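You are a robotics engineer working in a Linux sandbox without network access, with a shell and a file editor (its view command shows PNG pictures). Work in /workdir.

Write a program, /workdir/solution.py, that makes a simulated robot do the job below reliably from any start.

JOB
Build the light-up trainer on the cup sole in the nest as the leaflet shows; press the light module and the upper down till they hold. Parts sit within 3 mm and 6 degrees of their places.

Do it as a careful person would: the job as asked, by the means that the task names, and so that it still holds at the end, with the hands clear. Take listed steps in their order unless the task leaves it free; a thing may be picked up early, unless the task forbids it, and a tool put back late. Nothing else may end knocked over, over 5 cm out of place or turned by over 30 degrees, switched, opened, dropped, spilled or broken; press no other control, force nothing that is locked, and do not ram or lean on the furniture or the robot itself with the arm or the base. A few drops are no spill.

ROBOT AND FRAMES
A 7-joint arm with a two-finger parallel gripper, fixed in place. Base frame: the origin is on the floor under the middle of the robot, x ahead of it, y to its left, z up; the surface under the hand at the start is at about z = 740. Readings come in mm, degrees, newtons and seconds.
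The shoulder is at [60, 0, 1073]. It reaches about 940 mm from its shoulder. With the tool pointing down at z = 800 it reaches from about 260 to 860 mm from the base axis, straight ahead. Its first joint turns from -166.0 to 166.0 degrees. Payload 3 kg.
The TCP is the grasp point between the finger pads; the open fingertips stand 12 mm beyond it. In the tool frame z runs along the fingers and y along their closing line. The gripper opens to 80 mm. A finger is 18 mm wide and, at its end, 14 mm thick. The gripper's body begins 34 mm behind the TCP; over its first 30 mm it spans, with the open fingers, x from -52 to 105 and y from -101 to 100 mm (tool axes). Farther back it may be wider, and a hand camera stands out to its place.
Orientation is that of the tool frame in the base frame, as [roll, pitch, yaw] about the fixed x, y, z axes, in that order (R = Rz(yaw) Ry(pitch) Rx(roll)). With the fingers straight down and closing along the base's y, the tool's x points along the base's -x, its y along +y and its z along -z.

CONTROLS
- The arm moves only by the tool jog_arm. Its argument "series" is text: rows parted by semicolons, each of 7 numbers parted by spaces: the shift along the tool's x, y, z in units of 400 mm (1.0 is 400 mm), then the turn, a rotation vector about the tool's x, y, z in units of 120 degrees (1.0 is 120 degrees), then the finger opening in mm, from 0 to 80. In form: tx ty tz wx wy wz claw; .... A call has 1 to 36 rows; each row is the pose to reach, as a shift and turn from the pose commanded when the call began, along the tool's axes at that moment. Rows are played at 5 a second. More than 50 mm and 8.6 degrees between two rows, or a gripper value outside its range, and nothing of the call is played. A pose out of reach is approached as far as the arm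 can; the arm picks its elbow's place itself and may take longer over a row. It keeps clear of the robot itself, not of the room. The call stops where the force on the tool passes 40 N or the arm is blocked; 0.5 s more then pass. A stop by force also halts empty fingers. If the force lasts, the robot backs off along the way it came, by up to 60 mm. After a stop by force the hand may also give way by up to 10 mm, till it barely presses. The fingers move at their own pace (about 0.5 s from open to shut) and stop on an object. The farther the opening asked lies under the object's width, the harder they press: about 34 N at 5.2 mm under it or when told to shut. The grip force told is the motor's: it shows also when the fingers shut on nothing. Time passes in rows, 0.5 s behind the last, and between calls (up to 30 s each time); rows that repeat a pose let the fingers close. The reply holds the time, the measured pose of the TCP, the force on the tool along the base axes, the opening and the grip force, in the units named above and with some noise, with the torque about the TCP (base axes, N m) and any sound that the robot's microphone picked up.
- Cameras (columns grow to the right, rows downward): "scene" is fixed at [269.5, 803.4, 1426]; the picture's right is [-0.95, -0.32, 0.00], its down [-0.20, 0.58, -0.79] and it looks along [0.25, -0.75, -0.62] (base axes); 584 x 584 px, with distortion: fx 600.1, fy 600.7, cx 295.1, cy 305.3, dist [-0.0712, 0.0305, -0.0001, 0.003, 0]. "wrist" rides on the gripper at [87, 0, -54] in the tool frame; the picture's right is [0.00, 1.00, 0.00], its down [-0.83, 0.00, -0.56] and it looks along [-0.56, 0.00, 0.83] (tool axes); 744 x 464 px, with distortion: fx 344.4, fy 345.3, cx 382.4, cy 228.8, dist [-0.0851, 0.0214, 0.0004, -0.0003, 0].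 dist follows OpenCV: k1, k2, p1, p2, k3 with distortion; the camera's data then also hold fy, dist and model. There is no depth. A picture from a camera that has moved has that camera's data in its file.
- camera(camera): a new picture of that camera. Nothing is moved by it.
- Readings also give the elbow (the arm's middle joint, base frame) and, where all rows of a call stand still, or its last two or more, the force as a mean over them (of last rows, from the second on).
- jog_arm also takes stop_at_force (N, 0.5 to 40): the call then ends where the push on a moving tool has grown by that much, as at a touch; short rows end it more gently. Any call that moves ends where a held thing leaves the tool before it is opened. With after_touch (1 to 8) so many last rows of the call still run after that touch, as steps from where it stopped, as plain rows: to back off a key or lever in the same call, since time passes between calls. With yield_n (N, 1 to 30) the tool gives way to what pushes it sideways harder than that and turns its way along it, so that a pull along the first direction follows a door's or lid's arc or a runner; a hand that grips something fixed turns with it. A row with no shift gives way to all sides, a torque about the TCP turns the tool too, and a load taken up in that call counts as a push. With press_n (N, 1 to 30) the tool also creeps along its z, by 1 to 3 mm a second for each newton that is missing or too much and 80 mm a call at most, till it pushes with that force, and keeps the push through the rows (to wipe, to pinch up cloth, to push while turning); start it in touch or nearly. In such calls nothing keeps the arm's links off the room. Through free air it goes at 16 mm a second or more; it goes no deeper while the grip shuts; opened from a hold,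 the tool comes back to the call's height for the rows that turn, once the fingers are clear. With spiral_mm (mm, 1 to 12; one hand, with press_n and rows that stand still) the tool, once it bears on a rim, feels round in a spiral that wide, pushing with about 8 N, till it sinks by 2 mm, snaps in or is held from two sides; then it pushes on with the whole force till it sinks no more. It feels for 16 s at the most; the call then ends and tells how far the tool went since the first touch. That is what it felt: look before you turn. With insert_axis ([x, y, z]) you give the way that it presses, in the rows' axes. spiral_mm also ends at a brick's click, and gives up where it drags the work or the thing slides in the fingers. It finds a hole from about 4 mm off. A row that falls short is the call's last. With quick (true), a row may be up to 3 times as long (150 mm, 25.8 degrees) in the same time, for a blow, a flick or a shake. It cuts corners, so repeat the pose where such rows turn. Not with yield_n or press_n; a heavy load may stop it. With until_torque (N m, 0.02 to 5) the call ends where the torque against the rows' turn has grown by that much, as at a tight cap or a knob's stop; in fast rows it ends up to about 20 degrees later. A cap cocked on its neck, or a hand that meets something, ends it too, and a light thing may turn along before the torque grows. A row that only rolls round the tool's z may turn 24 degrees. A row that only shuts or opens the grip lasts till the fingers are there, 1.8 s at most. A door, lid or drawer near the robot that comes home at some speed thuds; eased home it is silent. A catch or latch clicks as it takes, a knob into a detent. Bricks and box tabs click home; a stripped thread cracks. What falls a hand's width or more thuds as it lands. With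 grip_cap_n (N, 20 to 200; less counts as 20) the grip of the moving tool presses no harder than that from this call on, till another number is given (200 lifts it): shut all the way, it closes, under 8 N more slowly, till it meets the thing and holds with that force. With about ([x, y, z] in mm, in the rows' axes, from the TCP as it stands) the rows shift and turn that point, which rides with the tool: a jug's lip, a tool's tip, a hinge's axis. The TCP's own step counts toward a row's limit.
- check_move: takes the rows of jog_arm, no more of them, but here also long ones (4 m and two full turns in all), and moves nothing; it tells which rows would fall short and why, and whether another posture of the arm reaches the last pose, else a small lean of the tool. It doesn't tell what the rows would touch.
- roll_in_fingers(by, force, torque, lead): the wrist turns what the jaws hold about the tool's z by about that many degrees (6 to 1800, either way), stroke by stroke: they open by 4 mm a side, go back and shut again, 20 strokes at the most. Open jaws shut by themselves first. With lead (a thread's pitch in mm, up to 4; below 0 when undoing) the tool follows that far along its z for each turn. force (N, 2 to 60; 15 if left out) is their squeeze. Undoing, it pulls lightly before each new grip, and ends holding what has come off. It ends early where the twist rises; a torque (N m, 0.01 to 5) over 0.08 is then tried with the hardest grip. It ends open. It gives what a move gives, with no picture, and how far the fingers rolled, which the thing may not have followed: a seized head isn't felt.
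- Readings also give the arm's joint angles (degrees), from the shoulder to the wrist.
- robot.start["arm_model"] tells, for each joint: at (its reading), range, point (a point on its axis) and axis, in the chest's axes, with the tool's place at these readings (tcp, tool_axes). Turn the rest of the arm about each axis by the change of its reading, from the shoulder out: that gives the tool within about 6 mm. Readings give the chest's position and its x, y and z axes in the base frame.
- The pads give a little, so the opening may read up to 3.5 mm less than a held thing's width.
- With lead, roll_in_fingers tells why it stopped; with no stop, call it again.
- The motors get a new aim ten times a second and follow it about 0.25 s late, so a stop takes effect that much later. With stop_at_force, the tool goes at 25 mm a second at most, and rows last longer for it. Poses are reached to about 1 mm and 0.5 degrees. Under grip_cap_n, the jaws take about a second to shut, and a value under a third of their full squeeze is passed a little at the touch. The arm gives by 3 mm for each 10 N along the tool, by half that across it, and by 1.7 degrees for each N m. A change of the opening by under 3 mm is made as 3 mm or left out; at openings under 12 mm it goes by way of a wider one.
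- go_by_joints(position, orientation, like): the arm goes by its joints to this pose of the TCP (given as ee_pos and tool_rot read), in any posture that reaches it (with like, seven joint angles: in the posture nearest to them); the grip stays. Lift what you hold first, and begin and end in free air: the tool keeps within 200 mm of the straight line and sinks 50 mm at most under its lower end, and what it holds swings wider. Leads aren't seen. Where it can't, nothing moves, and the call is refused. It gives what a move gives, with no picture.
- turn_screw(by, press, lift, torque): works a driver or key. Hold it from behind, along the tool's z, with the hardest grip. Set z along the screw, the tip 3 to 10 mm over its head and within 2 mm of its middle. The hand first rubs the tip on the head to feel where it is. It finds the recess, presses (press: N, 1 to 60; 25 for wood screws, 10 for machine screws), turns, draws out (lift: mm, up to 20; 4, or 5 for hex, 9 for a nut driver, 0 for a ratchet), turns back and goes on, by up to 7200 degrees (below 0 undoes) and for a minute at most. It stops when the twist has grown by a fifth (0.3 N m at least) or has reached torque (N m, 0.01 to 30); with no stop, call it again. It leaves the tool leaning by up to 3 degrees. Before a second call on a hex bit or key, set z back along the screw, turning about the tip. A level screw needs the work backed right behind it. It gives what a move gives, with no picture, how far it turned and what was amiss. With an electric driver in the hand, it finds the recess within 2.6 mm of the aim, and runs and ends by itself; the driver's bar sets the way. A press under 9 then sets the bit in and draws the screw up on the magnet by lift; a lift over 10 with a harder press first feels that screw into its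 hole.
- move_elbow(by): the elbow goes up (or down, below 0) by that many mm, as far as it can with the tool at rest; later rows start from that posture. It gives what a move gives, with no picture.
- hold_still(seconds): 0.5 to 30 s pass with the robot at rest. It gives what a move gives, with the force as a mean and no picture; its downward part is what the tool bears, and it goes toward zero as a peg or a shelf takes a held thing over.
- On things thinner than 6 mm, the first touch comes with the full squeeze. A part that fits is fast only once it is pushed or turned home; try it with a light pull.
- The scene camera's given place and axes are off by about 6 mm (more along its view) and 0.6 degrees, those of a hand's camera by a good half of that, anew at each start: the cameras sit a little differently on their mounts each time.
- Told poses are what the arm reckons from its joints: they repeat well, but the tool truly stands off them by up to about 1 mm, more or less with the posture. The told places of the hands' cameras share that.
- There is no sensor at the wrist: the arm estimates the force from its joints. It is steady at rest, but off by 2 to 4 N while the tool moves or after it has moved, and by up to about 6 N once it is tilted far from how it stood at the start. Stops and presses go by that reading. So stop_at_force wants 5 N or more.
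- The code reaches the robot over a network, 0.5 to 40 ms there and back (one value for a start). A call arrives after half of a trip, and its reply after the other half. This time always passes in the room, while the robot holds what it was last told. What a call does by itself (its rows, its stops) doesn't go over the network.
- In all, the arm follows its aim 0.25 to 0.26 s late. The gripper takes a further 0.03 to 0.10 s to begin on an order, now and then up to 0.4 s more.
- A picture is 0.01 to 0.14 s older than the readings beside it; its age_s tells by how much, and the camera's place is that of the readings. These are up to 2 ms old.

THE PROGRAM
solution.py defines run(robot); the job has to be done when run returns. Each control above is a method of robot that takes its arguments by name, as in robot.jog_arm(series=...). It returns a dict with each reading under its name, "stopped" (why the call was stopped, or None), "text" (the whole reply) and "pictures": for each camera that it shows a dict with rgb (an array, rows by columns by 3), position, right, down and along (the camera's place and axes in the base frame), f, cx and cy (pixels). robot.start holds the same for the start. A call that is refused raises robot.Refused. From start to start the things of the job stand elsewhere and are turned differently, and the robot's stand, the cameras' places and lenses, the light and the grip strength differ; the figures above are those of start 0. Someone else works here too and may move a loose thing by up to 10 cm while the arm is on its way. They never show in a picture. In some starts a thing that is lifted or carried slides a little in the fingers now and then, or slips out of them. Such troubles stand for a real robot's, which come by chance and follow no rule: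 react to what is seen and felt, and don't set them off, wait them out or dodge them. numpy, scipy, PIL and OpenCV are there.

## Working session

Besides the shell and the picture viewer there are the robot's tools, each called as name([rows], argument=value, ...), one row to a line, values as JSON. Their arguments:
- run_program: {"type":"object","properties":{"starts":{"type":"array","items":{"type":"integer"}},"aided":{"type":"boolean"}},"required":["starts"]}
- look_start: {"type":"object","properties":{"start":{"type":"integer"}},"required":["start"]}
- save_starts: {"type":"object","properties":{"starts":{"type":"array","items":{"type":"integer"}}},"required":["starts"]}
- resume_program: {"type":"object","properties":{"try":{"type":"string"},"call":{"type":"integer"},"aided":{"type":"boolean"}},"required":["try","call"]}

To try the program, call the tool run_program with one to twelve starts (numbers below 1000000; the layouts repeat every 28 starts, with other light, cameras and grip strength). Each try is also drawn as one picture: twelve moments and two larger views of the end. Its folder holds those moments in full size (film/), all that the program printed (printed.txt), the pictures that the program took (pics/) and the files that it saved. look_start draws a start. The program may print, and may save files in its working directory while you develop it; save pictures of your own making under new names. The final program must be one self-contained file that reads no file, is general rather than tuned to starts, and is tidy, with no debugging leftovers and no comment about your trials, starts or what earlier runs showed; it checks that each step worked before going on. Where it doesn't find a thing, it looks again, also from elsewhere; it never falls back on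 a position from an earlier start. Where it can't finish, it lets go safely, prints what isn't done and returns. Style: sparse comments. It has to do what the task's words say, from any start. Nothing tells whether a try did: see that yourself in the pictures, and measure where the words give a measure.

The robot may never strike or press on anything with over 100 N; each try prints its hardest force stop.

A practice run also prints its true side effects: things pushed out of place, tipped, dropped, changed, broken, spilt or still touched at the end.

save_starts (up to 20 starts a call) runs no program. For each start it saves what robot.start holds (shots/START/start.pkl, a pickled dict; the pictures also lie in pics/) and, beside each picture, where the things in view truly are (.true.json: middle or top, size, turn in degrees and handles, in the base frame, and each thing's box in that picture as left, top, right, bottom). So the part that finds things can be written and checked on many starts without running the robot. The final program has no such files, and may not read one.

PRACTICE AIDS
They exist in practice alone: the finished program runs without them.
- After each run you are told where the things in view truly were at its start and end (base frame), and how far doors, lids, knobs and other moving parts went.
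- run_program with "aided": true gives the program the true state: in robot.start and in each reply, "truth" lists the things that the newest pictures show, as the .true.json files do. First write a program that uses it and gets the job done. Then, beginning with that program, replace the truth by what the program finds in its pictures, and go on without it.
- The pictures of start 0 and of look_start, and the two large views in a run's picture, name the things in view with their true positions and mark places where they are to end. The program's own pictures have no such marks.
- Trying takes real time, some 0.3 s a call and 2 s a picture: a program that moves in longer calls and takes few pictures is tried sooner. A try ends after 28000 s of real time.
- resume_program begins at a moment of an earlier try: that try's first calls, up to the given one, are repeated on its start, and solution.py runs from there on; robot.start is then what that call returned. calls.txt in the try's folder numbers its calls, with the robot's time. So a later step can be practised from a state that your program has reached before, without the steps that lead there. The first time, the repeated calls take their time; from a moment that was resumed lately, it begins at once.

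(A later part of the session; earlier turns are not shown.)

View /workdir/runs/033_start6/film.png

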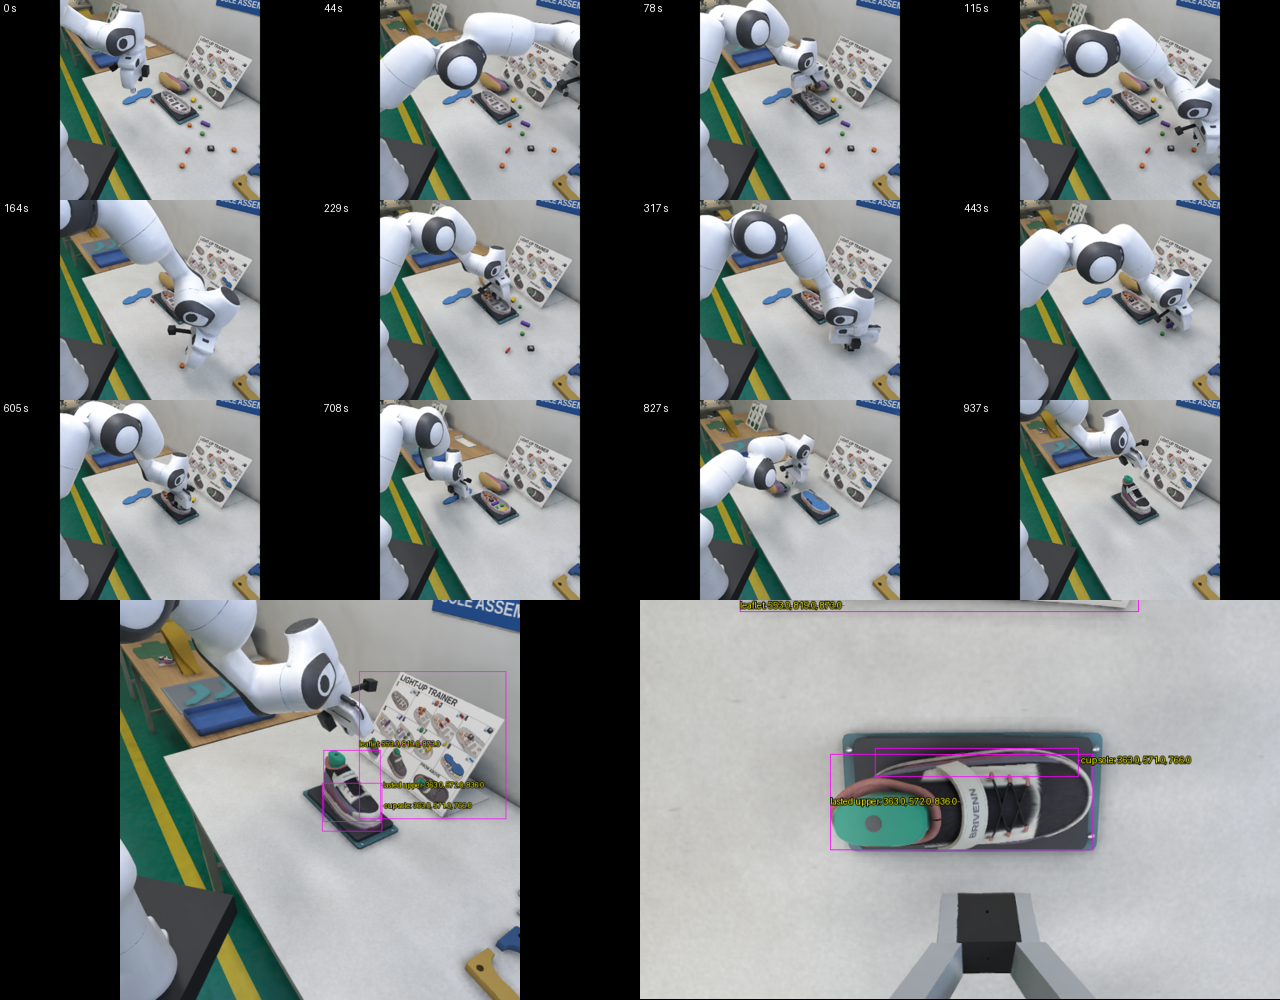

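```bash
cd /workdir && cat dev/mk.sh && cat dev/exp/dbg.py && cat dev/sum.sh && wc -l dev/src/*.py
```

```text
#!/bin/bash
# usage: mk.sh final | mk.sh [extra files]
cd /workdir
if [ "$1" = final ]; then cat dev/src/*.py | grep -v '#D$' > solution.py; else cat dev/src/*.py dev/exp/dbg.py "$@" > solution.py; fi
python -m py_compile solution.py && wc -l solution.py


import pickle, time as _time
np.set_printoptions(suppress=True, precision=2, linewidth=250, legacy='1.25')
_S = {'n': 0, 'arm': None, 'truth': None, 'calls': 0}
def log(*a):
    with open('log.txt', 'a') as f: _print('%5.0f p%d' % (_S['arm'].last['clock'], _S['n']), *a, file=f)
_print = print
def print(*a):
    log(*a); _print(*[str(x)[:90] for x in a])
def truth(job):
    if not _S['truth'] or not job.sole: return ''
    return [(t['name'][:5], *job.sole.inv(t['centre']).round().astype(int).tolist(), int(wrap(t['yaw'] - job.sole.yaw)), t['tilt']) for t in _S['truth'] if np.linalg.norm(job.sole.inv(t['centre'])[:2] / (150, 75)) < 1 and (t['name'] == 'cup sole' or job.kind and t['name'] == job.kind.name)]
_init = Arm.__init__
def _new_init(self, robot):
    class Spy:
        start, Refused = robot.start, robot.Refused
        def __getattr__(s, k): return getattr(robot, k)
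        def jog_arm(s, **k):
            r = robot.jog_arm(**k)
            if r['stopped'] and ('stop_at_force' not in k or 'grown' not in r['stopped'] and 'touch' not in r['stopped']): log('STOP', r['stopped'][:150], r['ee_pos'], r['ft_force'], list(k)[1:])
            return r
        def camera(s, **k):
            r = robot.camera(**k); _S['n'] += 1; _S['truth'] = r.get('truth')
            pickle.dump({**self.last, **r, 'mount': (self.mount.p, self.mount.R)}, open('p%d.pkl' % _S['n'], 'wb')); return r
    _S['arm'] = self
    _init(self, Spy())
Arm.__init__ = _new_init
#!/bin/bash
# usage: sum.sh RUN : troubles and outcome per start
for d in /workdir/runs/$1_start*; do echo "== $(basename $d): $(tail -1 $d/log.txt | cut -c1-90)"; grep 'Trouble\|STOP' $d/log.txt | cut -c1-${2:-150}; done
  178 dev/src/00_base.py
  135 dev/src/10_models.py
  480 dev/src/20_vision.py
  201 dev/src/30_arm.py
   78 dev/src/40_bench.py
   99 dev/src/50_grips.py
  541 dev/src/60_job.py
 1712 total
```

```bash
cd /workdir && cat dev/src/00_base.py dev/src/10_models.py
```

```text
"""Builds the light-up trainer on the cup sole in the nest. Units: mm, degrees, newtons."""
from contextlib import suppress
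from copy import copy
from functools import cache, partial
from heapq import heappop, heappush
from itertools import combinations, product

import cv2
import numpy as np
from scipy.ndimage import map_coordinates
from scipy.spatial import ConvexHull
from scipy.spatial.transform import Rotation

# ---------------------------------------------------------------- geometry

TABLE = 740.0
DOWN = np.diag([-1.0, 1.0, -1.0])
UP = np.array([0.0, 0.0, 1.0])
ON_LEVEL = np.eye(6)[[0, 1, 5]]


def vec(*a):
    return np.array(a, float)


def unit(a):
    return a / np.linalg.norm(a, axis=-1, keepdims=True)


def turn(w):
    return Rotation.from_rotvec(w, degrees=True).as_matrix()


def rotvec(R):
    return Rotation.from_matrix(R).as_rotvec(degrees=True)


def rx(a):
    return turn([a, 0, 0])


def ry(a):
    return turn([0, a, 0])


def rz(a):
    return turn([0, 0, a])


def wrap(a, period=360.0):
    return (a + period / 2) % period - period / 2


def heading(v):
    return np.degrees(np.arctan2(v[1], v[0]))


class Pose:
    def __init__(self, p=(0, 0, 0), R=np.eye(3)):
        self.p, self.R = np.array(p, float), np.array(R, float)

    def __call__(self, points):
        return np.asarray(points, float) @ self.R.T + self.p

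    def __matmul__(self, other):
        return Pose(self(other.p), self.R @ other.R)

    def __add__(self, shift):
        return Pose(self.p + shift, self.R)

    def __sub__(self, shift):
        return Pose(self.p - shift, self.R)

    def __repr__(self):
        return '(%.1f %.1f %.1f | %.1f %.1f %.1f)' % (*self.p, *Rotation.from_matrix(self.R).as_euler('xyz', True))

    @property
    def inv(self):
        return Pose(-self.p @ self.R, self.R.T)

    @property
    def yaw(self):
        return heading(self.R[:, 0])

    @property
    def tilt(self):
        return np.degrees(np.arccos(np.clip(self.R[2, 2], -1, 1)))

    def moved(self, d):
        """Shifted by d[:3] and turned about its own origin by d[3:], both in the outer frame."""
        return Pose(self.p + d[:3], turn(d[3:]) @ self.R)

    def gap(self, other):
        return np.linalg.norm(self.p - other.p), np.linalg.norm(rotvec(self.R.T @ other.R))


def flat(x, y, z, yaw):
    return Pose((x, y, z), rz(yaw))


def back(pose, by):
    return pose @ Pose((0, 0, -by))


def lift(xy, z):
    return np.c_[xy, np.broadcast_to(z, len(xy))]


def disc(r, n=32):
    a = np.arange(n) * 2 * np.pi / n
    return r * np.c_[np.cos(a), np.sin(a)]


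def rounded(length, width, r, n=4):
    a = np.linspace(0, np.pi / 2, n)
    corners = [(1, 1), (-1, 1), (-1, -1), (1, -1)]
    return np.vstack([vec(*c) * vec(length / 2 - r, width / 2 - r)
                      + r * np.c_[np.cos(a + k * np.pi / 2), np.sin(a + k * np.pi / 2)]
                      for k, c in enumerate(corners)])


def grown(outline, by):
    """A counter-clockwise outline with each side moved outward."""
    side = unit(np.roll(outline, -1, 0) - outline)
    n = np.c_[side[:, 1], -side[:, 0]]
    m = n + np.roll(n, 1, 0)
    return outline + by * m / np.sum(m * n, 1, keepdims=True)


def along(outline, spacing):
    """Evenly spaced points of a closed outline, and its direction at each."""
    ring = np.vstack([outline, outline[:1]])
    s = np.r_[0, np.cumsum(np.linalg.norm(np.diff(ring, axis=0), axis=1))]
    n = int(s[-1] / spacing)
    at = (np.arange(n) + 0.5) * s[-1] / n
    k = np.searchsorted(s, at) - 1
    side = unit(ring[k + 1] - ring[k])
    return ring[k] + side * (at - s[k])[:, None], side


def box(x0, x1, y0, y1, z0, z1):
    return vec(*[(x, y, z) for x in (x0, x1) for y in (y0, y1) for z in (z0, z1)])


def slab(outline, z0, z1):
    return np.vstack([lift(outline, z0), lift(outline, z1)])


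class Solid:
    """A convex body."""

    def __init__(self, points, planes=None):
        if planes is None:
            shell = ConvexHull(points)
            points, planes = points[shell.vertices], np.unique(shell.equations.round(3), axis=0)
        self.points, self.planes = points, planes
        self.low, self.high = points.min(0), points.max(0)

    def at(self, pose):
        n = self.planes[:, :3] @ pose.R.T
        return Solid(pose(self.points), np.c_[n, self.planes[:, 3] - n @ pose.p])

    def beyond(self, points):
        return (points @ self.planes[:, :3].T + self.planes[:, 3]).min(0).max()


def clearance(these, those, enough=30.0):
    """A lower bound of the least distance between two lists of solids, up to `enough`."""
    if not these or not those:
        return enough
    low, high = np.array([b.low for b in those]), np.array([b.high for b in those])
    for a in these:
        apart = np.maximum(low - a.high, a.low - high).max(1)
        for k in np.flatnonzero(apart < enough):
            enough = min(enough, max(apart[k], a.beyond(those[k].points), those[k].beyond(a.points)))
    return enough


# ---------------------------------------------------------------- the kit
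# The sole's frame: x to the toe, z up, origin on the floor inside the cup.
# Each part's frame has its origin under its middle and lies like the sole's once it is fitted.

FLOOR = 21.6
RIM = 22.0
HEIGHT = 15.0
POCKET_DEPTH = 6.6
MIDSOLE_THICKNESS = 8.0
UPPER_HEIGHT = 115.0
WALL = vec((-108, 0), (-106, -9), (-100, -17), (-90, -23.5), (-80, -27), (-60, -31), (-40, -34), (-20, -36.5),
           (0, -39), (30, -41), (50, -39.6), (70, -34), (90, -24), (100, -17), (108, -6), (110, 5), (107, 17),
           (100, 27.6), (90, 34), (70, 41), (50, 42.4), (30, 42), (0, 39.5), (-20, 37), (-40, 34), (-60, 31.5),
           (-80, 27), (-90, 23.5), (-100, 17), (-106, 9))

# Colours: a range of hue and the least saturation.
RED, ORANGE, YELLOW, GREEN = (-38, 12, 0.28), (13, 34, 0.45), (41, 58, 0.56), (90, 140, 0.25)
MINT, BLUE, PURPLE, PINK, TAN = (148, 182, 0.4), (195, 228, 0.36), (245, 280, 0.33), (300, 345, 0.25), (30, 50, 0.33)
DARK, PALE = 'dark', 'pale'


class Patch:
    """A convex piece of one colour. With `faces`, it shows from that side only."""

    def __init__(self, colour, points, faces=None):
        self.colour, self.points, self.faces = colour, points, faces
        self.middle = (points.min(0) + points.max(0)) / 2
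        self.samples = np.vstack([points.mean(0) + (points - points.mean(0)) * k for k in (0.3, 0.6, 0.85)])

    def shows(self, pose, eye):
        return self.faces is None or unit(pose.inv(eye.p) - self.middle) @ self.faces > 0.3


class Kind:
    """A kind of part. `rests` are the ways it can lie on a level, `period` the turn that maps it onto itself."""

    def __init__(self, name, points, patches, rests, period=360):
        self.name, self.points, self.patches, self.rests, self.period = name, points, patches, rests, period
        self.solid = Solid(points)
        self.middle = (points.min(0) + points.max(0)) / 2
        self.small = np.ptp(points[:, 0]) < 100
        self.main = np.vstack([patch.points for patch in patches if patch.faces is None])
        self.marks = [patch for patch in patches if patch.faces is not None]
        self.radius = np.linalg.norm(self.main - self.main.mean(0), axis=1).max()


def small_kind(name, colour, outline, period, tipped, marks=()):
    inner = grown(outline, -0.8)
    points = np.vstack([lift(inner, 0.0), slab(outline, 0.8, HEIGHT - 0.8), lift(inner, HEIGHT)])
    rests = [Pose(-UP * (points @ R.T)[:, 2].min(), R) for R in [np.eye(3), *tipped]]
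    kind = Kind(name, points, [Patch(colour, points), *marks], rests, period)
    kind.outline = outline
    return kind


def midsole_kind():
    fore = vec((9.5, -20.1), (25.2, -39.1), (45.1, -38.4), (60.2, -35.6), (75.2, -30.6), (91.4, -22.7), (100.2, -15.7),
               (105, -9.3), (107.6, -1.8), (108, 9.4), (105.5, 17.9), (100.8, 24.9), (96.7, 28.7), (88.3, 33.7),
               (79.5, 36.9), (66, 39.9), (53.7, 41.2), (40.3, 41.3), (25.8, 40.2), (9.5, 20.5))
    heel = vec((-32.8, 20.5), (-42.8, 31.6), (-65.8, 28.7), (-81.9, 25), (-93.3, 20.1), (-100.8, 14.5), (-105.4, 6.9),
               (-106.3, -1), (-104.7, -8.1), (-99.4, -15.4), (-91, -20.8), (-76.6, -25.9), (-61.7, -28.8),
               (-43.1, -30.8), (-32.8, -20.1))
    waist = vec((-32.8, -20.1), (9.5, -20.1), (9.5, 20.5), (-32.8, 20.5))
    patches = [Patch(BLUE, slab(piece, 0.5, MIDSOLE_THICKNESS)) for piece in (waist, fore, heel)]
    return Kind('midsole', np.vstack([p.points for p in patches]), patches, [Pose()])


def upper_kind():
    cone = np.vstack([lift(rounded(61, 33, 13) + (-63.5, 0), 97.0), lift(rounded(58, 31.6, 13) + CONE, UPPER_HEIGHT)])
    toe = vec((56, -32, 33), (74, -31, 28), (90, -21, 30), (102, -10, 31), (106, 6, 31), (101, 20, 31), (89, 32, 28),
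              (81, 35, 28), (58, 36, 33), (59, -14, 45), (58, 19, 44), (85, 5, 41))
    side = vec((-65, 30, 3), (-11, 37, 1), (30, 42, 1), (55, 42, 3), (55, 42, 25), (0, 38, 32), (-65, 32, 40))
    patches = [Patch(MINT, cone), Patch(PINK, side, vec(0, 1, 0)), Patch(PINK, side * (1, -0.96, 1), vec(0, -1, 0)),
               Patch(DARK, toe, UP), Patch(TAN, slab(grown(WALL, -2), 0, 3), -UP)]
    body = np.vstack([slab(WALL[::2], 0, 28), slab(rounded(80, 48, 20, 3) + (-62, 0), 60, 100), toe])
    lying = [Pose(40.5 * UP, ry(-5.4) @ rx(roll)) for roll in (96, -96)]
    kind = Kind('lasted upper', np.vstack([body, cone]), patches, [Pose(), *lying])
    kind.body = Solid(body)
    return kind


def leaflet_kind():
    """The leaflet on its stand, known by the drawings of the last's cone, the midsole and the shoe from above."""
    board = Pose(R=rx(60))
    drawings = [(MINT, -53, 82.5, 14, 10, -15), (MINT, 87.5, 50.5, 19, 10, 0), (MINT, -171, 70, 10, 7, -10),
                (BLUE, 126, 150, 17, 10, -12), (BLUE, 169, 139, 24, 13, -12), (DARK, 126, 51, 69, 28.5, 0)]
    patches = [Patch(colour, (board @ flat(x, y, 0, yaw))(lift(disc(1, 24) * (a, b), 0.0)))
               for colour, x, y, a, b, yaw in drawings]
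    stand = np.vstack([board(box(-212, 212, 0, 308, -6, 2)), box(-212, 212, 195, 195, 0, 0)])
    return Kind('leaflet', stand, patches, [Pose()])


CONE = vec(-64, 0)
HEEL_POD = small_kind('heel pod', ORANGE, disc(10), 0, [rx(90)])
FORE_POD = small_kind('forefoot pod', GREEN, disc(10), 0, [rx(90)])
BAR = small_kind('light bar', RED, rounded(30, 8, 1.5), 180, [rx(90), ry(90)])
MODULE = small_kind('light module', DARK, rounded(28, 22, 2.5), 180, [rx(90), ry(90)],
                    [Patch(PALE, lift(disc(7.5), HEIGHT), UP)])
ARCH = small_kind('arch support', PURPLE, rounded(18, 48, 4.5), 180, [ry(90)])
TOE_PAD = small_kind('toe pad', YELLOW, vec((-11, -20.5), (-9.5, -21.7), (3, -20), (11, -9), (11, 9), (3, 20),
                                            (-9.5, 21.7), (-11, 20.5)), 360, [ry(-90), ry(90)])
MIDSOLE, UPPER, LEAFLET = midsole_kind(), upper_kind(), leaflet_kind()
KINDS = [UPPER, MIDSOLE, HEEL_POD, BAR, MODULE, ARCH, FORE_POD, TOE_PAD]


class Pocket:
    """A place for a small part. The hand stands turned by `yaw` and shifted by `off` to keep clear of the wall."""

    def __init__(self, kind, x, y, yaw=90, off=(0, 0)):
        self.kind, self.seat, self.yaw, self.off = kind, Pose((x, y, -POCKET_DEPTH)), yaw, vec(*off)
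        self.outline = grown(kind.outline, 0.5 if kind.period else 0.42) + (x, y)


POCKETS = [Pocket(HEEL_POD, -89.1, 0, 0, (8, 0)), Pocket(HEEL_POD, -64, 15.5, 105), Pocket(HEEL_POD, -64, -15.5, 75),
           Pocket(BAR, -27, 25, off=(0, -3)), Pocket(BAR, -27, -25, off=(0, 3)), Pocket(MODULE, -29, 0),
           Pocket(ARCH, 9, 0), Pocket(FORE_POD, 44, 20), Pocket(FORE_POD, 44, -16), Pocket(TOE_PAD, 80, 4.1)]
MIDSOLE_SEAT = Pose((0, 0, HEIGHT - POCKET_DEPTH))
UPPER_SEAT = MIDSOLE_SEAT + MIDSOLE_THICKNESS * UP

NEST = [Solid(slab(rounded(296, 138, 8, 2) + (-3, 0), -FLOOR, -12)),
        Solid(slab(rounded(252, 122, 8, 2) + (-2.7, 0), -FLOOR, 0))]
CUP = Solid(slab(grown(WALL, 6.5), -10, RIM))
OUTWARD = unit(WALL - np.roll(WALL, 1, 0))[:, ::-1] * (1, -1)
WALLS = [Solid(slab(np.vstack([WALL[[k - 1, k]], grown(WALL, 6.5)[[k - 1, k]]]), 0, RIM)) for k in range(len(WALL))]

CAMERA = Pose((86.6, 0, -54), ry(-34.2) @ rz(90))


def finger_hulls(width):
    """What the two fingers hide from the hand camera, in the tool frame."""
    pad = box(-9, 9, -1, 14, -6, 12)
    shank = np.vstack([box(-9, 9, 8, 15, -6, -6), box(-11, 11, 6, 27, -45, -26)])
    return [(piece + (0, width / 2, 0)) * (1, side, 1) for piece in (pad, shank) for side in (1, -1)]
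```

```bash
cd /workdir && cat dev/src/20_vision.py
```

```text
# ---------------------------------------------------------------- pictures

def fill(canvas, uv, value=1):
    cv2.fillPoly(canvas, [np.int32(np.clip(uv, -3e4, 3e4) * 16)], value, shift=4)


def hull(uv):
    return cv2.convexHull(np.float32(uv), returnPoints=False)[:, 0]


def dilate(mask, r):
    return cv2.dilate(np.uint8(mask), cv2.getStructuringElement(cv2.MORPH_ELLIPSE, (2 * r + 1,) * 2)) > 0


def inside(outline, points):
    """Signed distance of each point to an outline, positive inside."""
    o = np.float32(outline)
    return np.array([cv2.pointPolygonTest(o, (float(x), float(y)), True) for x, y in np.atleast_2d(points)[:, :2]])


def told_pose(pic):
    return Pose(pic['position'], Rotation.from_matrix(vec(pic['right'], pic['down'], pic['along']).T).as_matrix())


class View:
    """One picture, white-balanced so that the bench top is 1."""

    def __init__(self, reply, camera='wrist', mount=Pose(), ahead=0.0):
        self.pic = pic = reply['pictures'][camera]
        self.told = told_pose(pic)
        self.eye = self.told @ mount
        self.tool = back(self.told, ahead) @ CAMERA.inv
        self.focal = vec(pic['f'], pic.get('fy', pic['f']))
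        self.centre = vec(pic['cx'], pic['cy'])
        self.dist = vec(*pic.get('dist', [0] * 5))
        rgb = np.float32(pic['rgb'])
        self.shape = rgb.shape[:2]
        some = rgb[::4, ::4].reshape(-1, 3)
        level = some.mean(1)
        pale = (np.ptp(some, axis=1) < 0.22 * level) & (level >= np.percentile(level, 40))
        white = np.median(some[pale] if pale.sum() > 200 else some, 0)
        self.rgb = cv2.GaussianBlur(rgb / np.float32(white), (0, 0), 0.7)
        self.grey = self.rgb.mean(2)
        self.hue, self.sat, _ = cv2.split(cv2.cvtColor(self.rgb, cv2.COLOR_RGB2HSV))
        self.coloured, self.likeness = cache(self.coloured), cache(self.likeness)
        self.hidden = np.zeros(self.shape, bool)
        if camera == 'wrist':
            self.hidden = dilate(self.cover([self.tool(h) for h in finger_hulls(reply['width'])]),
                                 3 if mount.p.any() else 14)

    def project(self, points, eye=None):
        eye = eye or self.eye
        c = (np.atleast_2d(points) - eye.p) @ eye.R
        depth = np.maximum(c[:, 2], np.hypot(c[:, 0], c[:, 1]) / 2.2 + 1e-6)
        x, y = c[:, 0] / depth, c[:, 1] / depth
        k1, k2, p1, p2, k3 = self.dist
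        r = x * x + y * y
        return np.c_[x * k + 2 * p1 * x * y + p2 * (r + 2 * x * x),
                     y * k + p1 * (r + 2 * y * y) + 2 * p2 * x * y] * self.focal + self.centre

    def rays(self, uv):
        n = (np.atleast_2d(uv) - self.centre) / self.focal
        n = cv2.undistortPoints(n.reshape(-1, 1, 2), np.eye(3), self.dist).reshape(-1, 2)
        return lift(n, 1.0) @ self.eye.R.T

    def on_level(self, uv, z):
        d = self.rays(uv)
        return self.eye.p + d * ((z - self.eye.p[2]) / np.minimum(d[:, 2], -1e-3))[:, None]

    def sees(self, uv, margin=2):
        ok = np.all((uv >= margin) & (uv < vec(*self.shape[::-1]) - 1 - margin), 1)
        k = np.int32(np.round(uv[ok]))
        ok[ok] = ~self.hidden[k[:, 1], k[:, 0]]
        return ok

    def cover(self, solids):
        """The pixels that these convex solids take up."""
        canvas = np.zeros(self.shape, np.uint8)
        for points in solids:
            uv = self.project(points)
            fill(canvas, uv[hull(uv)])
        return canvas > 0

    def without(self, solids, margin=3):
        """This view with what the solids take up left out."""
        view = copy(self)
        view.hidden = self.hidden | dilate(self.cover(solids), margin)
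        return view

    def from_above(self, image, frame, half, mm):
        """The image laid onto the xy plane of a frame; NaN where it isn't seen."""
        x, y = np.meshgrid(*[np.arange(-round(h / mm), round(h / mm) + 1) * mm for h in half])
        uv = np.float32(self.project(frame(lift(np.c_[x.ravel(), y.ravel()], 0.0)))).reshape(*x.shape, 2)
        image = np.where(self.hidden, np.float32(np.nan), np.float32(image))
        return cv2.remap(image, uv, None, cv2.INTER_LINEAR, borderValue=np.nan)

    def coloured(self, colour):
        if colour == DARK:
            return (self.grey < 0.42) & (self.sat < 0.4)
        if colour == PALE:
            return (self.grey > 0.42) & (self.sat < 0.3)
        low, high, least = colour
        return ((self.hue - low) % 360 < high - low) & (self.sat > least) & (self.grey > 0.1)

    def likeness(self, colour):
        """An image that falls off at the outline of a thing of this colour."""
        if colour in (DARK, PALE):
            return np.minimum(self.grey, 0.9) * (1 if colour == PALE else -1)
        middle, half = (colour[0] + colour[1]) / 2, (colour[1] - colour[0]) / 2
        return self.sat * np.clip(1.6 - abs(wrap(self.hue - middle)) / (half + 22), 0, 1)

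    def edges(self, image, uv, normal, reach, least):
        """The steepest fall of the image along each normal."""
        t = np.arange(-reach - 1, reach + 1.01, 0.25)
        at = uv[:, None] + normal[:, None] * t[:, None]
        profile = map_coordinates(image, [at[..., 1], at[..., 0]], order=1, mode='nearest')
        fall, t = profile[:, :-8] - profile[:, 8:], t[4:-4]
        k, top = fall.argmax(1), fall.max(1)
        weight = np.maximum(fall - 0.6 * top[:, None], 0) * (abs(t - t[k, None]) < 2)
        found = uv + normal * ((weight * t).sum(1) / (weight.sum(1) + 1e-9))[:, None]
        return found, (k > 0) & (k < len(t) - 1) & (top > least) & self.sees(found) & self.sees(uv)


def solve(misfit, x, scale, spread, rounds=4):
    """Robust Gauss-Newton. Residuals are weighed against `scale`, and x is drawn to 0 against `spread`."""
    x = np.array(x, float)
    stiff = np.ones(len(x)) / np.square(spread)
    for _ in range(rounds):
        r = misfit(x)
        J = np.array([(misfit(x + step) - r) / 0.01 for step in 0.01 * np.eye(len(x))])
        Jw = J / (scale ** 2 + r * r / 2)
        x -= np.linalg.solve(Jw @ J.T + np.diag(stiff), Jw @ r + stiff * x)
    return x


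# ---------------------------------------------------------------- the nest and its pockets

def nest_candidates(view):
    """Rough poses of dark frames with a pale inside and a pale surround, best first."""
    mm, half = 5.0, 1100
    grey = view.from_above(view.grey, flat(0, 0, TABLE + FLOOR, 0), (half, half), mm)
    seen = np.isfinite(grey)
    dark = np.where(seen, np.clip((0.66 - np.nan_to_num(grey)) / 0.16, 0, 1), 0.4).astype(np.float32)
    best, turned = np.full(dark.shape, -9.0), np.zeros(dark.shape)
    for yaw in range(0, 180, 6):
        kernel = np.zeros((81, 81), np.float32)
        for outline, zone in ((rounded(350, 200, 40), 1), (rounded(310, 160, 20), 0), (rounded(264, 128, 6), 2),
                              (rounded(232, 92, 40), 0), (rounded(190, 60, 28), 3)):
            fill(kernel, outline @ rz(yaw)[:2, :2].T / mm + 40, zone)
        kernel = sum(w * (kernel == zone) / np.sum(kernel == zone) for zone, w in ((1, -0.8), (2, 1), (3, -0.6)))
        score = cv2.filter2D(dark, -1, np.float32(kernel))
        turned[score > best] = yaw
        best = np.maximum(best, score)
    found = []
    while len(found) < 3 and best.max() > 0.12:
        row, col = np.unravel_index(best.argmax(), best.shape)
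        found.append((best.max(), flat(col * mm - half, row * mm - half, TABLE + FLOOR, turned[row, col])))
        cv2.circle(best, (int(col), int(row)), 24, -9, -1)
    return found


def match_pockets(view, rough):
    """The pose near a rough one, either way round, at which the pattern of pockets fits best."""
    pattern = np.ones((61, 201), np.float32)
    for pocket in POCKETS:
        fill(pattern, pocket.outline + (100, 30), 0)
    pattern = cv2.GaussianBlur(pattern, (0, 0), 0.8)
    best = (-1, rough)
    for yaw in np.r_[-14:15:2, 166:195:2]:
        frame = rough @ flat(0, 0, 0, yaw)
        grey = np.nan_to_num(view.from_above(view.grey, frame, (145, 75), 1.0), nan=0.6)
        score = cv2.matchTemplate(grey, pattern, cv2.TM_CCOEFF_NORMED)
        row, col = np.unravel_index(score.argmax(), score.shape)
        if score.max() > best[0]:
            best = (score.max(), frame @ flat(col - 45, row - 45, 0, 0))
    return best


def pocket_edges(view, eye, sole, pockets, reach):
    """Model points on the rims of empty pockets, where they show in the picture, and the normals there."""
    points, side = map(np.vstack, zip(*[along(p.outline, 2.5) for p in pockets]))
    points = lift(points, 0.0)
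    uv = view.project(sole(points), eye)
    tangent = unit(view.project(sole(points + lift(side, 0.0)), eye) - uv)
    normal = np.c_[-tangent[:, 1], tangent[:, 0]]
    found, ok = view.edges(-view.grey, uv, normal, reach, 0.045)
    sight = sole.inv(eye.p) - points
    clear = inside(WALL, points + sight * (RIM + 1) / sight[:, 2:]) > 0
    ok &= clear
    return points[ok], found[ok], normal[ok]


def calibrate(views, sole):
    """The hand camera's offset on its mount and the sole's pose, from views all round."""
    def unpack(x):
        return Pose(x[:3], turn(x[3:6])), sole.moved(np.r_[x[6:9], 0, 0, x[9]])

    def misfit(x):
        mount, pose = unpack(x)
        return np.concatenate([np.sum((v.project(pose(P), v.told @ mount) - uv) * n, 1)
                               for v, (P, uv, n) in zip(views, seen)])

    x = np.zeros(10)
    rough = [match_pockets(v, sole)[1] for v in views]
    seen = [pocket_edges(v, v.eye, pose, POCKETS, 5) for v, pose in zip(views, rough)]
    for reach, scale in ((4, 3.0), (2.5, 0.8), (2, 0.4), (2, 0.4)):
        x = solve(misfit, x, scale, (1, 1, 1, 0.15, 0.15, 0.15, 20, 20, 0.2, 5), 6)
        error = np.median(abs(misfit(x)))
        mount, pose = unpack(x)
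        seen = [pocket_edges(v, v.told @ mount, pose, POCKETS, reach) for v in views]
    return mount, pose, error


def track_sole(view, sole, pockets):
    """The sole has a little play in the nest: its pose as the rims of these empty pockets show it."""
    def misfit(x):
        return np.sum((view.project(sole.moved(x @ ON_LEVEL)(P)) - uv) * n, 1)

    x = np.zeros(3)
    for reach in (6, 3, 2):
        P, uv, n = pocket_edges(view, view.eye, sole.moved(x @ ON_LEVEL), pockets, reach)
        if len(P) < 15:
            return sole
        x = solve(misfit, x, reach / 5, (0.7, 0.7, 0.15))
    log('track', x, len(P), round(np.median(abs(misfit(x))), 2))  #D
    return sole.moved(x @ ON_LEVEL) if np.median(abs(misfit(x))) < 0.5 else sole


# ---------------------------------------------------------------- parts

class Part:
    def __init__(self, kind, pose, score=1.0):
        self.kind, self.pose, self.score = kind, pose, score
        self.solid, self.middle = kind.solid.at(pose), pose(kind.middle)
        self.upright = pose.tilt < 8
        gap, cosine = (3, 0.99) if kind.small else (8, 0.95 if kind is UPPER else 0.99)
        self.on_bench = abs(self.solid.low[2] - TABLE) < gap and any(
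            self.alike(rest.R[2], pose.R[2]) > cosine for rest in kind.rests)

    def alike(self, a, b):
        """The cosine between two directions in the part's frame, allowing for its symmetry."""
        if not self.kind.period:
            a, b = [vec(np.hypot(*d[:2]), d[2]) for d in (a, b)]
        return abs(a) @ abs(b) if self.kind.small else a @ b

    def sits_at(self, seat):
        off, (x, y, z) = seat.inv @ self.pose, seat.inv(self.middle) - self.kind.middle
        askew = abs(wrap(off.yaw, self.kind.period)) if self.kind.period else 0
        return np.hypot(x, y) < 4.5 and abs(z) < 4.5 and off.tilt < (13 if self.kind.small else 5) and askew < 6


def outline_edges(view, patch, pose, reach):
    """Points on a patch's outline, the edges found near them, the normals there, and how many were in sight."""
    uv = view.project(pose(patch.points))
    a = hull(uv)
    b = np.roll(a, -1)
    s = np.r_[0, np.cumsum(np.linalg.norm(uv[b] - uv[a], axis=1))]
    at = (np.linspace(0, 1, int(np.clip(s[-1] / 2, 24, 160)), endpoint=False) + 0.001) * s[-1]
    k = np.searchsorted(s, at) - 1
    a, b = a[k], b[k]
    points = patch.points[a] + (patch.points[b] - patch.points[a]) * ((at - s[k]) / (s[k + 1] - s[k]))[:, None]
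    tangent = unit(uv[b] - uv[a])
    normal = np.c_[tangent[:, 1], -tangent[:, 0]]
    start = view.project(pose(points))
    found, ok = view.edges(view.likeness(patch.colour), start, normal, reach, 0.1)
    return points[ok], found[ok], normal[ok], max(view.sees(start).sum(), 0.4 * len(ok))


def fit(views, kind, pose, free, reaches, spread=30.0):
    """Moves a pose along the free directions till the part's outlines lie on edges; also gives the share that do."""
    def misfit(x):
        moved = pose.moved(x @ free)
        return np.concatenate([np.sum((v.project(moved(P)) - uv) * n, 1) for v, P, uv, n, _ in seen])

    x, share = np.zeros(len(free)), 0.0
    for reach in reaches:
        now = pose.moved(x @ free)
        seen = [(v, *outline_edges(v, patch, now, reach))
                for v in views for patch in kind.patches if patch.shows(now, v.eye)]
        if sum(len(s[1]) for s in seen) < 10:
            return pose, 0.0
        x = solve(misfit, x, max(0.4, reach / 4), spread, 3)
        share = np.sum(abs(misfit(x)) < (0.8 if kind.small else 2)) / sum(s[-1] for s in seen)
    return pose.moved(x @ free), share


def filled(view, kind, pose):
    """How much of a part's patches has the right colour at this pose, and how much of them is in sight."""
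    right, shown = [], []
    for patch in kind.patches:
        if patch.shows(pose, view.eye):
            uv = view.project(pose(patch.samples))
            seen = view.sees(uv)
            col, row = np.int32(np.round(uv[seen])).T
            right.append(view.coloured(patch.colour)[row, col].sum() / len(uv))
            shown.append(seen.mean())
    return sum(right) / max(sum(shown), 1e-9), np.mean(shown)


def overlap(view, blob, points):
    """Intersection over union of a convex solid's outline with a blob of pixels."""
    uv = view.project(points)
    low = np.int32(np.floor(uv.min(0))) - 1
    size = np.int32(np.ceil(uv.max(0))) + 2 - low
    canvas = np.zeros(size[::-1], np.uint8)
    fill(canvas, (uv[hull(uv)] - uv.mean(0)) * (1 - 1.0 / size.mean()) + uv.mean(0) - low)
    shown = view.sees(np.argwhere(canvas)[:, ::-1] + low, 0).sum()
    k = blob - low
    k = k[np.all((k >= 0) & (k < size), 1)]
    both = canvas[k[:, 1], k[:, 0]].sum()
    return both / (shown + len(blob) - both + 1e-9)


def resting(kind, rest, yaw, point, place):
    """The pose of a part that rests on the bench with one of its points over a place."""
    pose = flat(0, 0, TABLE, yaw) @ rest
    return pose + (place - pose(point)) * (1, 1, 0)


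def disc_side(view, pose):
    """A pose of the light module, turned over if its pale disc shows that to be needed."""
    over = pose @ Pose(HEIGHT * UP, rx(180))
    facing, away = (pose, over) if pose.inv(view.eye.p)[2] > HEIGHT / 2 else (over, pose)
    col, row = view.project(facing(lift(disc(4, 8), HEIGHT))).T
    return facing if np.mean(map_coordinates(view.grey, [row, col], order=1, mode='nearest')) > 0.42 else away


def fit_small(view, kind, blob):
    """The resting pose of a small part that best explains a blob of pixels."""
    tries = []
    for n, rest in enumerate(kind.rests):
        place = view.on_level(blob.mean(0), TABLE + rest(kind.middle)[2])[0]
        span = kind.period or (180 if n else 1)
        poses = [resting(kind, rest, yaw, kind.middle, place) for yaw in range(0, span, 10)]
        fits = np.array([overlap(view, blob, p(kind.points)) for p in poses])
        peaks = [k for k in np.argsort(-fits) if fits[k] >= max(fits[k - 1], fits[(k + 1) % len(fits)])]
        tries += [(fits[k], poses[k]) for k in peaks[:2]]
    parts = []
    for first, pose in tries:
        if first >= max(0.4, max(t[0] for t in tries) - 0.15):
            pose, share = fit([view], kind, disc_side(view, pose) if kind is MODULE else pose, ON_LEVEL, (5, 3, 2))
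            score = (overlap(view, blob, pose(kind.points)) + share) / 2
            parts.append(Part(kind, pose, score - (0.06 if pose.tilt > 8 else 0)))
    return max(parts, key=lambda p: p.score, default=None)


def fit_large(view, kind, contour):
    """The resting pose of the midsole or the upper whose first patch best explains a contour."""
    anchor = kind.patches[0].middle if kind is UPPER else kind.middle
    tries = []
    for rest in kind.rests:
        ring = view.on_level(contour, TABLE + rest(anchor)[2])
        place = vec(*cv2.minAreaRect(np.float32(ring[:, :2]))[0], 0)
        tries += [resting(kind, rest, yaw, anchor, place) for yaw in range(0, 360, 8)]
    parts = []
    for pose in sorted(tries, key=lambda p: -np.prod(np.power(filled(view, kind, p), (1, 0.3))))[:4]:
        pose, share = fit([view], kind, pose, ON_LEVEL, (14, 8, 5, 3))
        right, shown = filled(view, kind, pose)
        parts.append(Part(kind, pose, (right + min(1, share / 0.7)) / 2 * shown ** 0.3))
    return max(parts, key=lambda p: p.score)


def find_parts(view, kind, allowed):
    """All parts of a kind that rest on the bench, at places that allowed(point) accepts."""
    patch = kind.patches[0]
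    mask = cv2.morphologyEx(np.uint8(view.coloured(patch.colour) & ~view.hidden), cv2.MORPH_CLOSE, np.ones((3, 3)))
    parts = []
    for contour in cv2.findContours(mask, cv2.RETR_EXTERNAL, cv2.CHAIN_APPROX_SIMPLE)[0]:
        at = view.on_level(contour[:, 0].mean(0), TABLE + 8)[0]
        if cv2.contourArea(contour) < 25 or not allowed(at):
            continue
        canvas = np.zeros(view.shape, np.uint8)
        cv2.drawContours(canvas, [cv2.convexHull(contour) if kind is MODULE else contour], 0, 1, -1)
        blob = np.argwhere(canvas & ~view.hidden)[:, ::-1]
        uv = view.project(patch.points - patch.middle + at)
        size = len(blob) / cv2.contourArea(np.float32(uv[hull(uv)]))
        if not kind.small:
            parts += [fit_large(view, kind, contour[:, 0])] if size > (2 if kind is MIDSOLE else 0.1) else []
        elif 0.25 < size < 3.5:
            found = [fit_small(view, kind, blob)]
            if size > 1.2 and (not found[0] or found[0].score < 0.6):
                spread = blob - blob.mean(0)
                side = spread @ np.linalg.eigh(spread.T @ spread)[1][:, 1] > 0
                found = [fit_small(view, kind, blob[half]) for half in (side, ~side)]
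            parts += found
    return [p for p in parts if p and p.score > (0.5 if kind.small else 0.6)]


def blobs(view, kind):
    """The pixels of each area that has a kind's main colour and is not too large for it."""
    mask = np.uint8(view.coloured(kind.patches[0].colour) & ~view.hidden)
    _, labels, stats, centres = cv2.connectedComponentsWithStats(cv2.morphologyEx(mask, cv2.MORPH_OPEN, np.ones((3, 3))))
    span = 2.6 * kind.radius * view.focal[0] / (view.eye.p[2] - TABLE - 60)
    return [np.argwhere(labels == k)[:, ::-1] for k in range(1, len(stats))
            if stats[k, 4] > 40 and stats[k, 2:4].max() < span]


def find_leaflet(view, rough):
    """The leaflet, somewhere near a rough pose, or None."""
    poses = [resting(LEAFLET, Pose(), rough.yaw + off, cone.middle, view.on_level(blob.mean(0), TABLE + cone.middle[2])[0])
             for blob, cone, off in product(blobs(view, LEAFLET), LEAFLET.patches[:3], range(-20, 21, 2))]
    poses = [pose for pose in poses if pose.gap(rough)[0] < 250]
    if poses:
        pose = max(poses, key=lambda p: np.prod(filled(view, LEAFLET, p)))
        pose, share = fit([view], LEAFLET, pose, ON_LEVEL, (8, 5, 3))
        log('leaflet', rough.inv @ pose, np.round([*filled(view, LEAFLET, pose), share], 2))  #D
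        if np.prod(filled(view, LEAFLET, pose)) > 0.5 and share > 0.5:
            return Part(LEAFLET, pose)
    return None


def crossing(views, pixels):
    """The point nearest to the rays through these pixels, and its distance from the first."""
    rays = [unit(view.rays(uv)[0]) for view, uv in zip(views, pixels)]
    across = [np.eye(3) - np.outer(d, d) for d in rays]
    point = np.linalg.solve(sum(across), sum(A @ view.eye.p for A, view in zip(across, views)))
    return point, np.linalg.norm(across[0] @ (point - views[0].eye.p))


def fit_anyhow(sightings, kind, place):
    """A part in any attitude that explains a blob in each of several views, by a narrowing random search."""
    def project(view, points, R, p):
        return view.project((points @ R.transpose(0, 2, 1) + p[:, None]).reshape(-1, 3)).reshape(len(p), -1, 2)

    def merit(R, p):
        total = 0
        for view, extents, distance in zip(views, outlines, distances):
            scale = view.focal[0] / np.linalg.norm(place - view.eye.p) * kind.radius / 8
            uv = project(view, kind.main, R, p)
            short = np.maximum(extents - (uv @ compass).max(1), 0)
            beyond = map_coordinates(distance, uv.T[::-1], order=1).T
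            total -= np.log1p(np.square(short / scale)).mean(1) + np.log1p(np.square(beyond / scale)).mean(1)
            for mark in kind.marks:
                col, row = project(view, mark.samples, R, p).T
                hit = map_coordinates(np.uint8(view.coloured(mark.colour)), [row, col], order=0).mean(0)
                facing = np.sum(unit(view.eye.p - p - R @ mark.middle) * (R @ mark.faces), 1) > 0.3
                total += facing * (hit - 0.5)
        return total

    compass, rng, views = disc(1, 16).T, np.random.default_rng(0), [view for view, _ in sightings]
    outlines, distances = [(blob @ compass).max(0) + 0.5 for _, blob in sightings], []
    for view, blob in sightings:
        other = np.uint8(~view.hidden)
        other[blob[:, 1], blob[:, 0]] = 0
        distances.append(cv2.distanceTransform(other, cv2.DIST_L2, 3))
    R = Rotation.from_quat(rng.normal(size=(4000, 4))).as_matrix()
    R = R[R[:, 2, 2] > (0.6 if kind is MIDSOLE else -0.5 if kind is UPPER else -1)]
    at = np.tile(place, (len(R), 1))
    anchor = (kind.main.min(0) + kind.main.max(0)) / 2
    for step in 0.8 ** np.arange(16):
        best = np.repeat(np.argsort(-merit(R, at - R @ anchor))[:40], 12)
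        shake = step * rng.normal(size=(len(best), 6)) * (np.arange(len(best)) % 12 > 0)[:, None]
        R, at = turn(9 * shake[:, :3]) @ R[best], at[best] + shake[:, 3:] * kind.radius / 9
    over = kind.small and kind is not MODULE and R[0, 2, 2] < 0
    pose = Pose(at[0], R[0] @ rx(180 if over else 0)) @ Pose(-anchor)
    pose, share = fit(views, kind, pose, np.eye(6), (3, 2, 2) if kind.small else (10, 6, 4, 3), 3)
    return Part(kind, pose, (np.mean([filled(view, kind, pose)[0] for view in views]) + share) / 2)


def find_stray(views, kind, allowed):
    """The part of this kind that shows best in views from several sides, however it lies, or None."""
    seen, places, parts = [(view, blobs(view, kind)) for view in views], [], []
    for (a, these), (b, those) in combinations(seen, 2):
        for one, other in product(these, those):
            place, miss = crossing((a, b), (one.mean(0), other.mean(0)))
            if miss < kind.radius / 4 and -8 < place[2] - TABLE < (100 if kind.small else 170) and allowed(place):
                places.append((min(len(one), len(other)), place))
    for _, place in sorted(places, key=lambda p: -p[0]):
        if len(parts) < 4 and all(np.linalg.norm(place - part.middle) > kind.radius for part in parts):
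            sightings = []
            for view, found in seen:
                reach = kind.radius * view.focal[0] / np.linalg.norm(place - view.eye.p)
                near = [blob for blob in found if np.linalg.norm(blob.mean(0) - view.project(place)) < reach]
                sightings += [(view, np.vstack(near))] if near else []
            parts.append(fit_anyhow(sightings, kind, place))
    log('strays', [(p.pose, round(p.score, 2)) for p in parts])  #D
    return max([part for part in parts if part.score > 0.55], key=lambda part: part.score, default=None)
```

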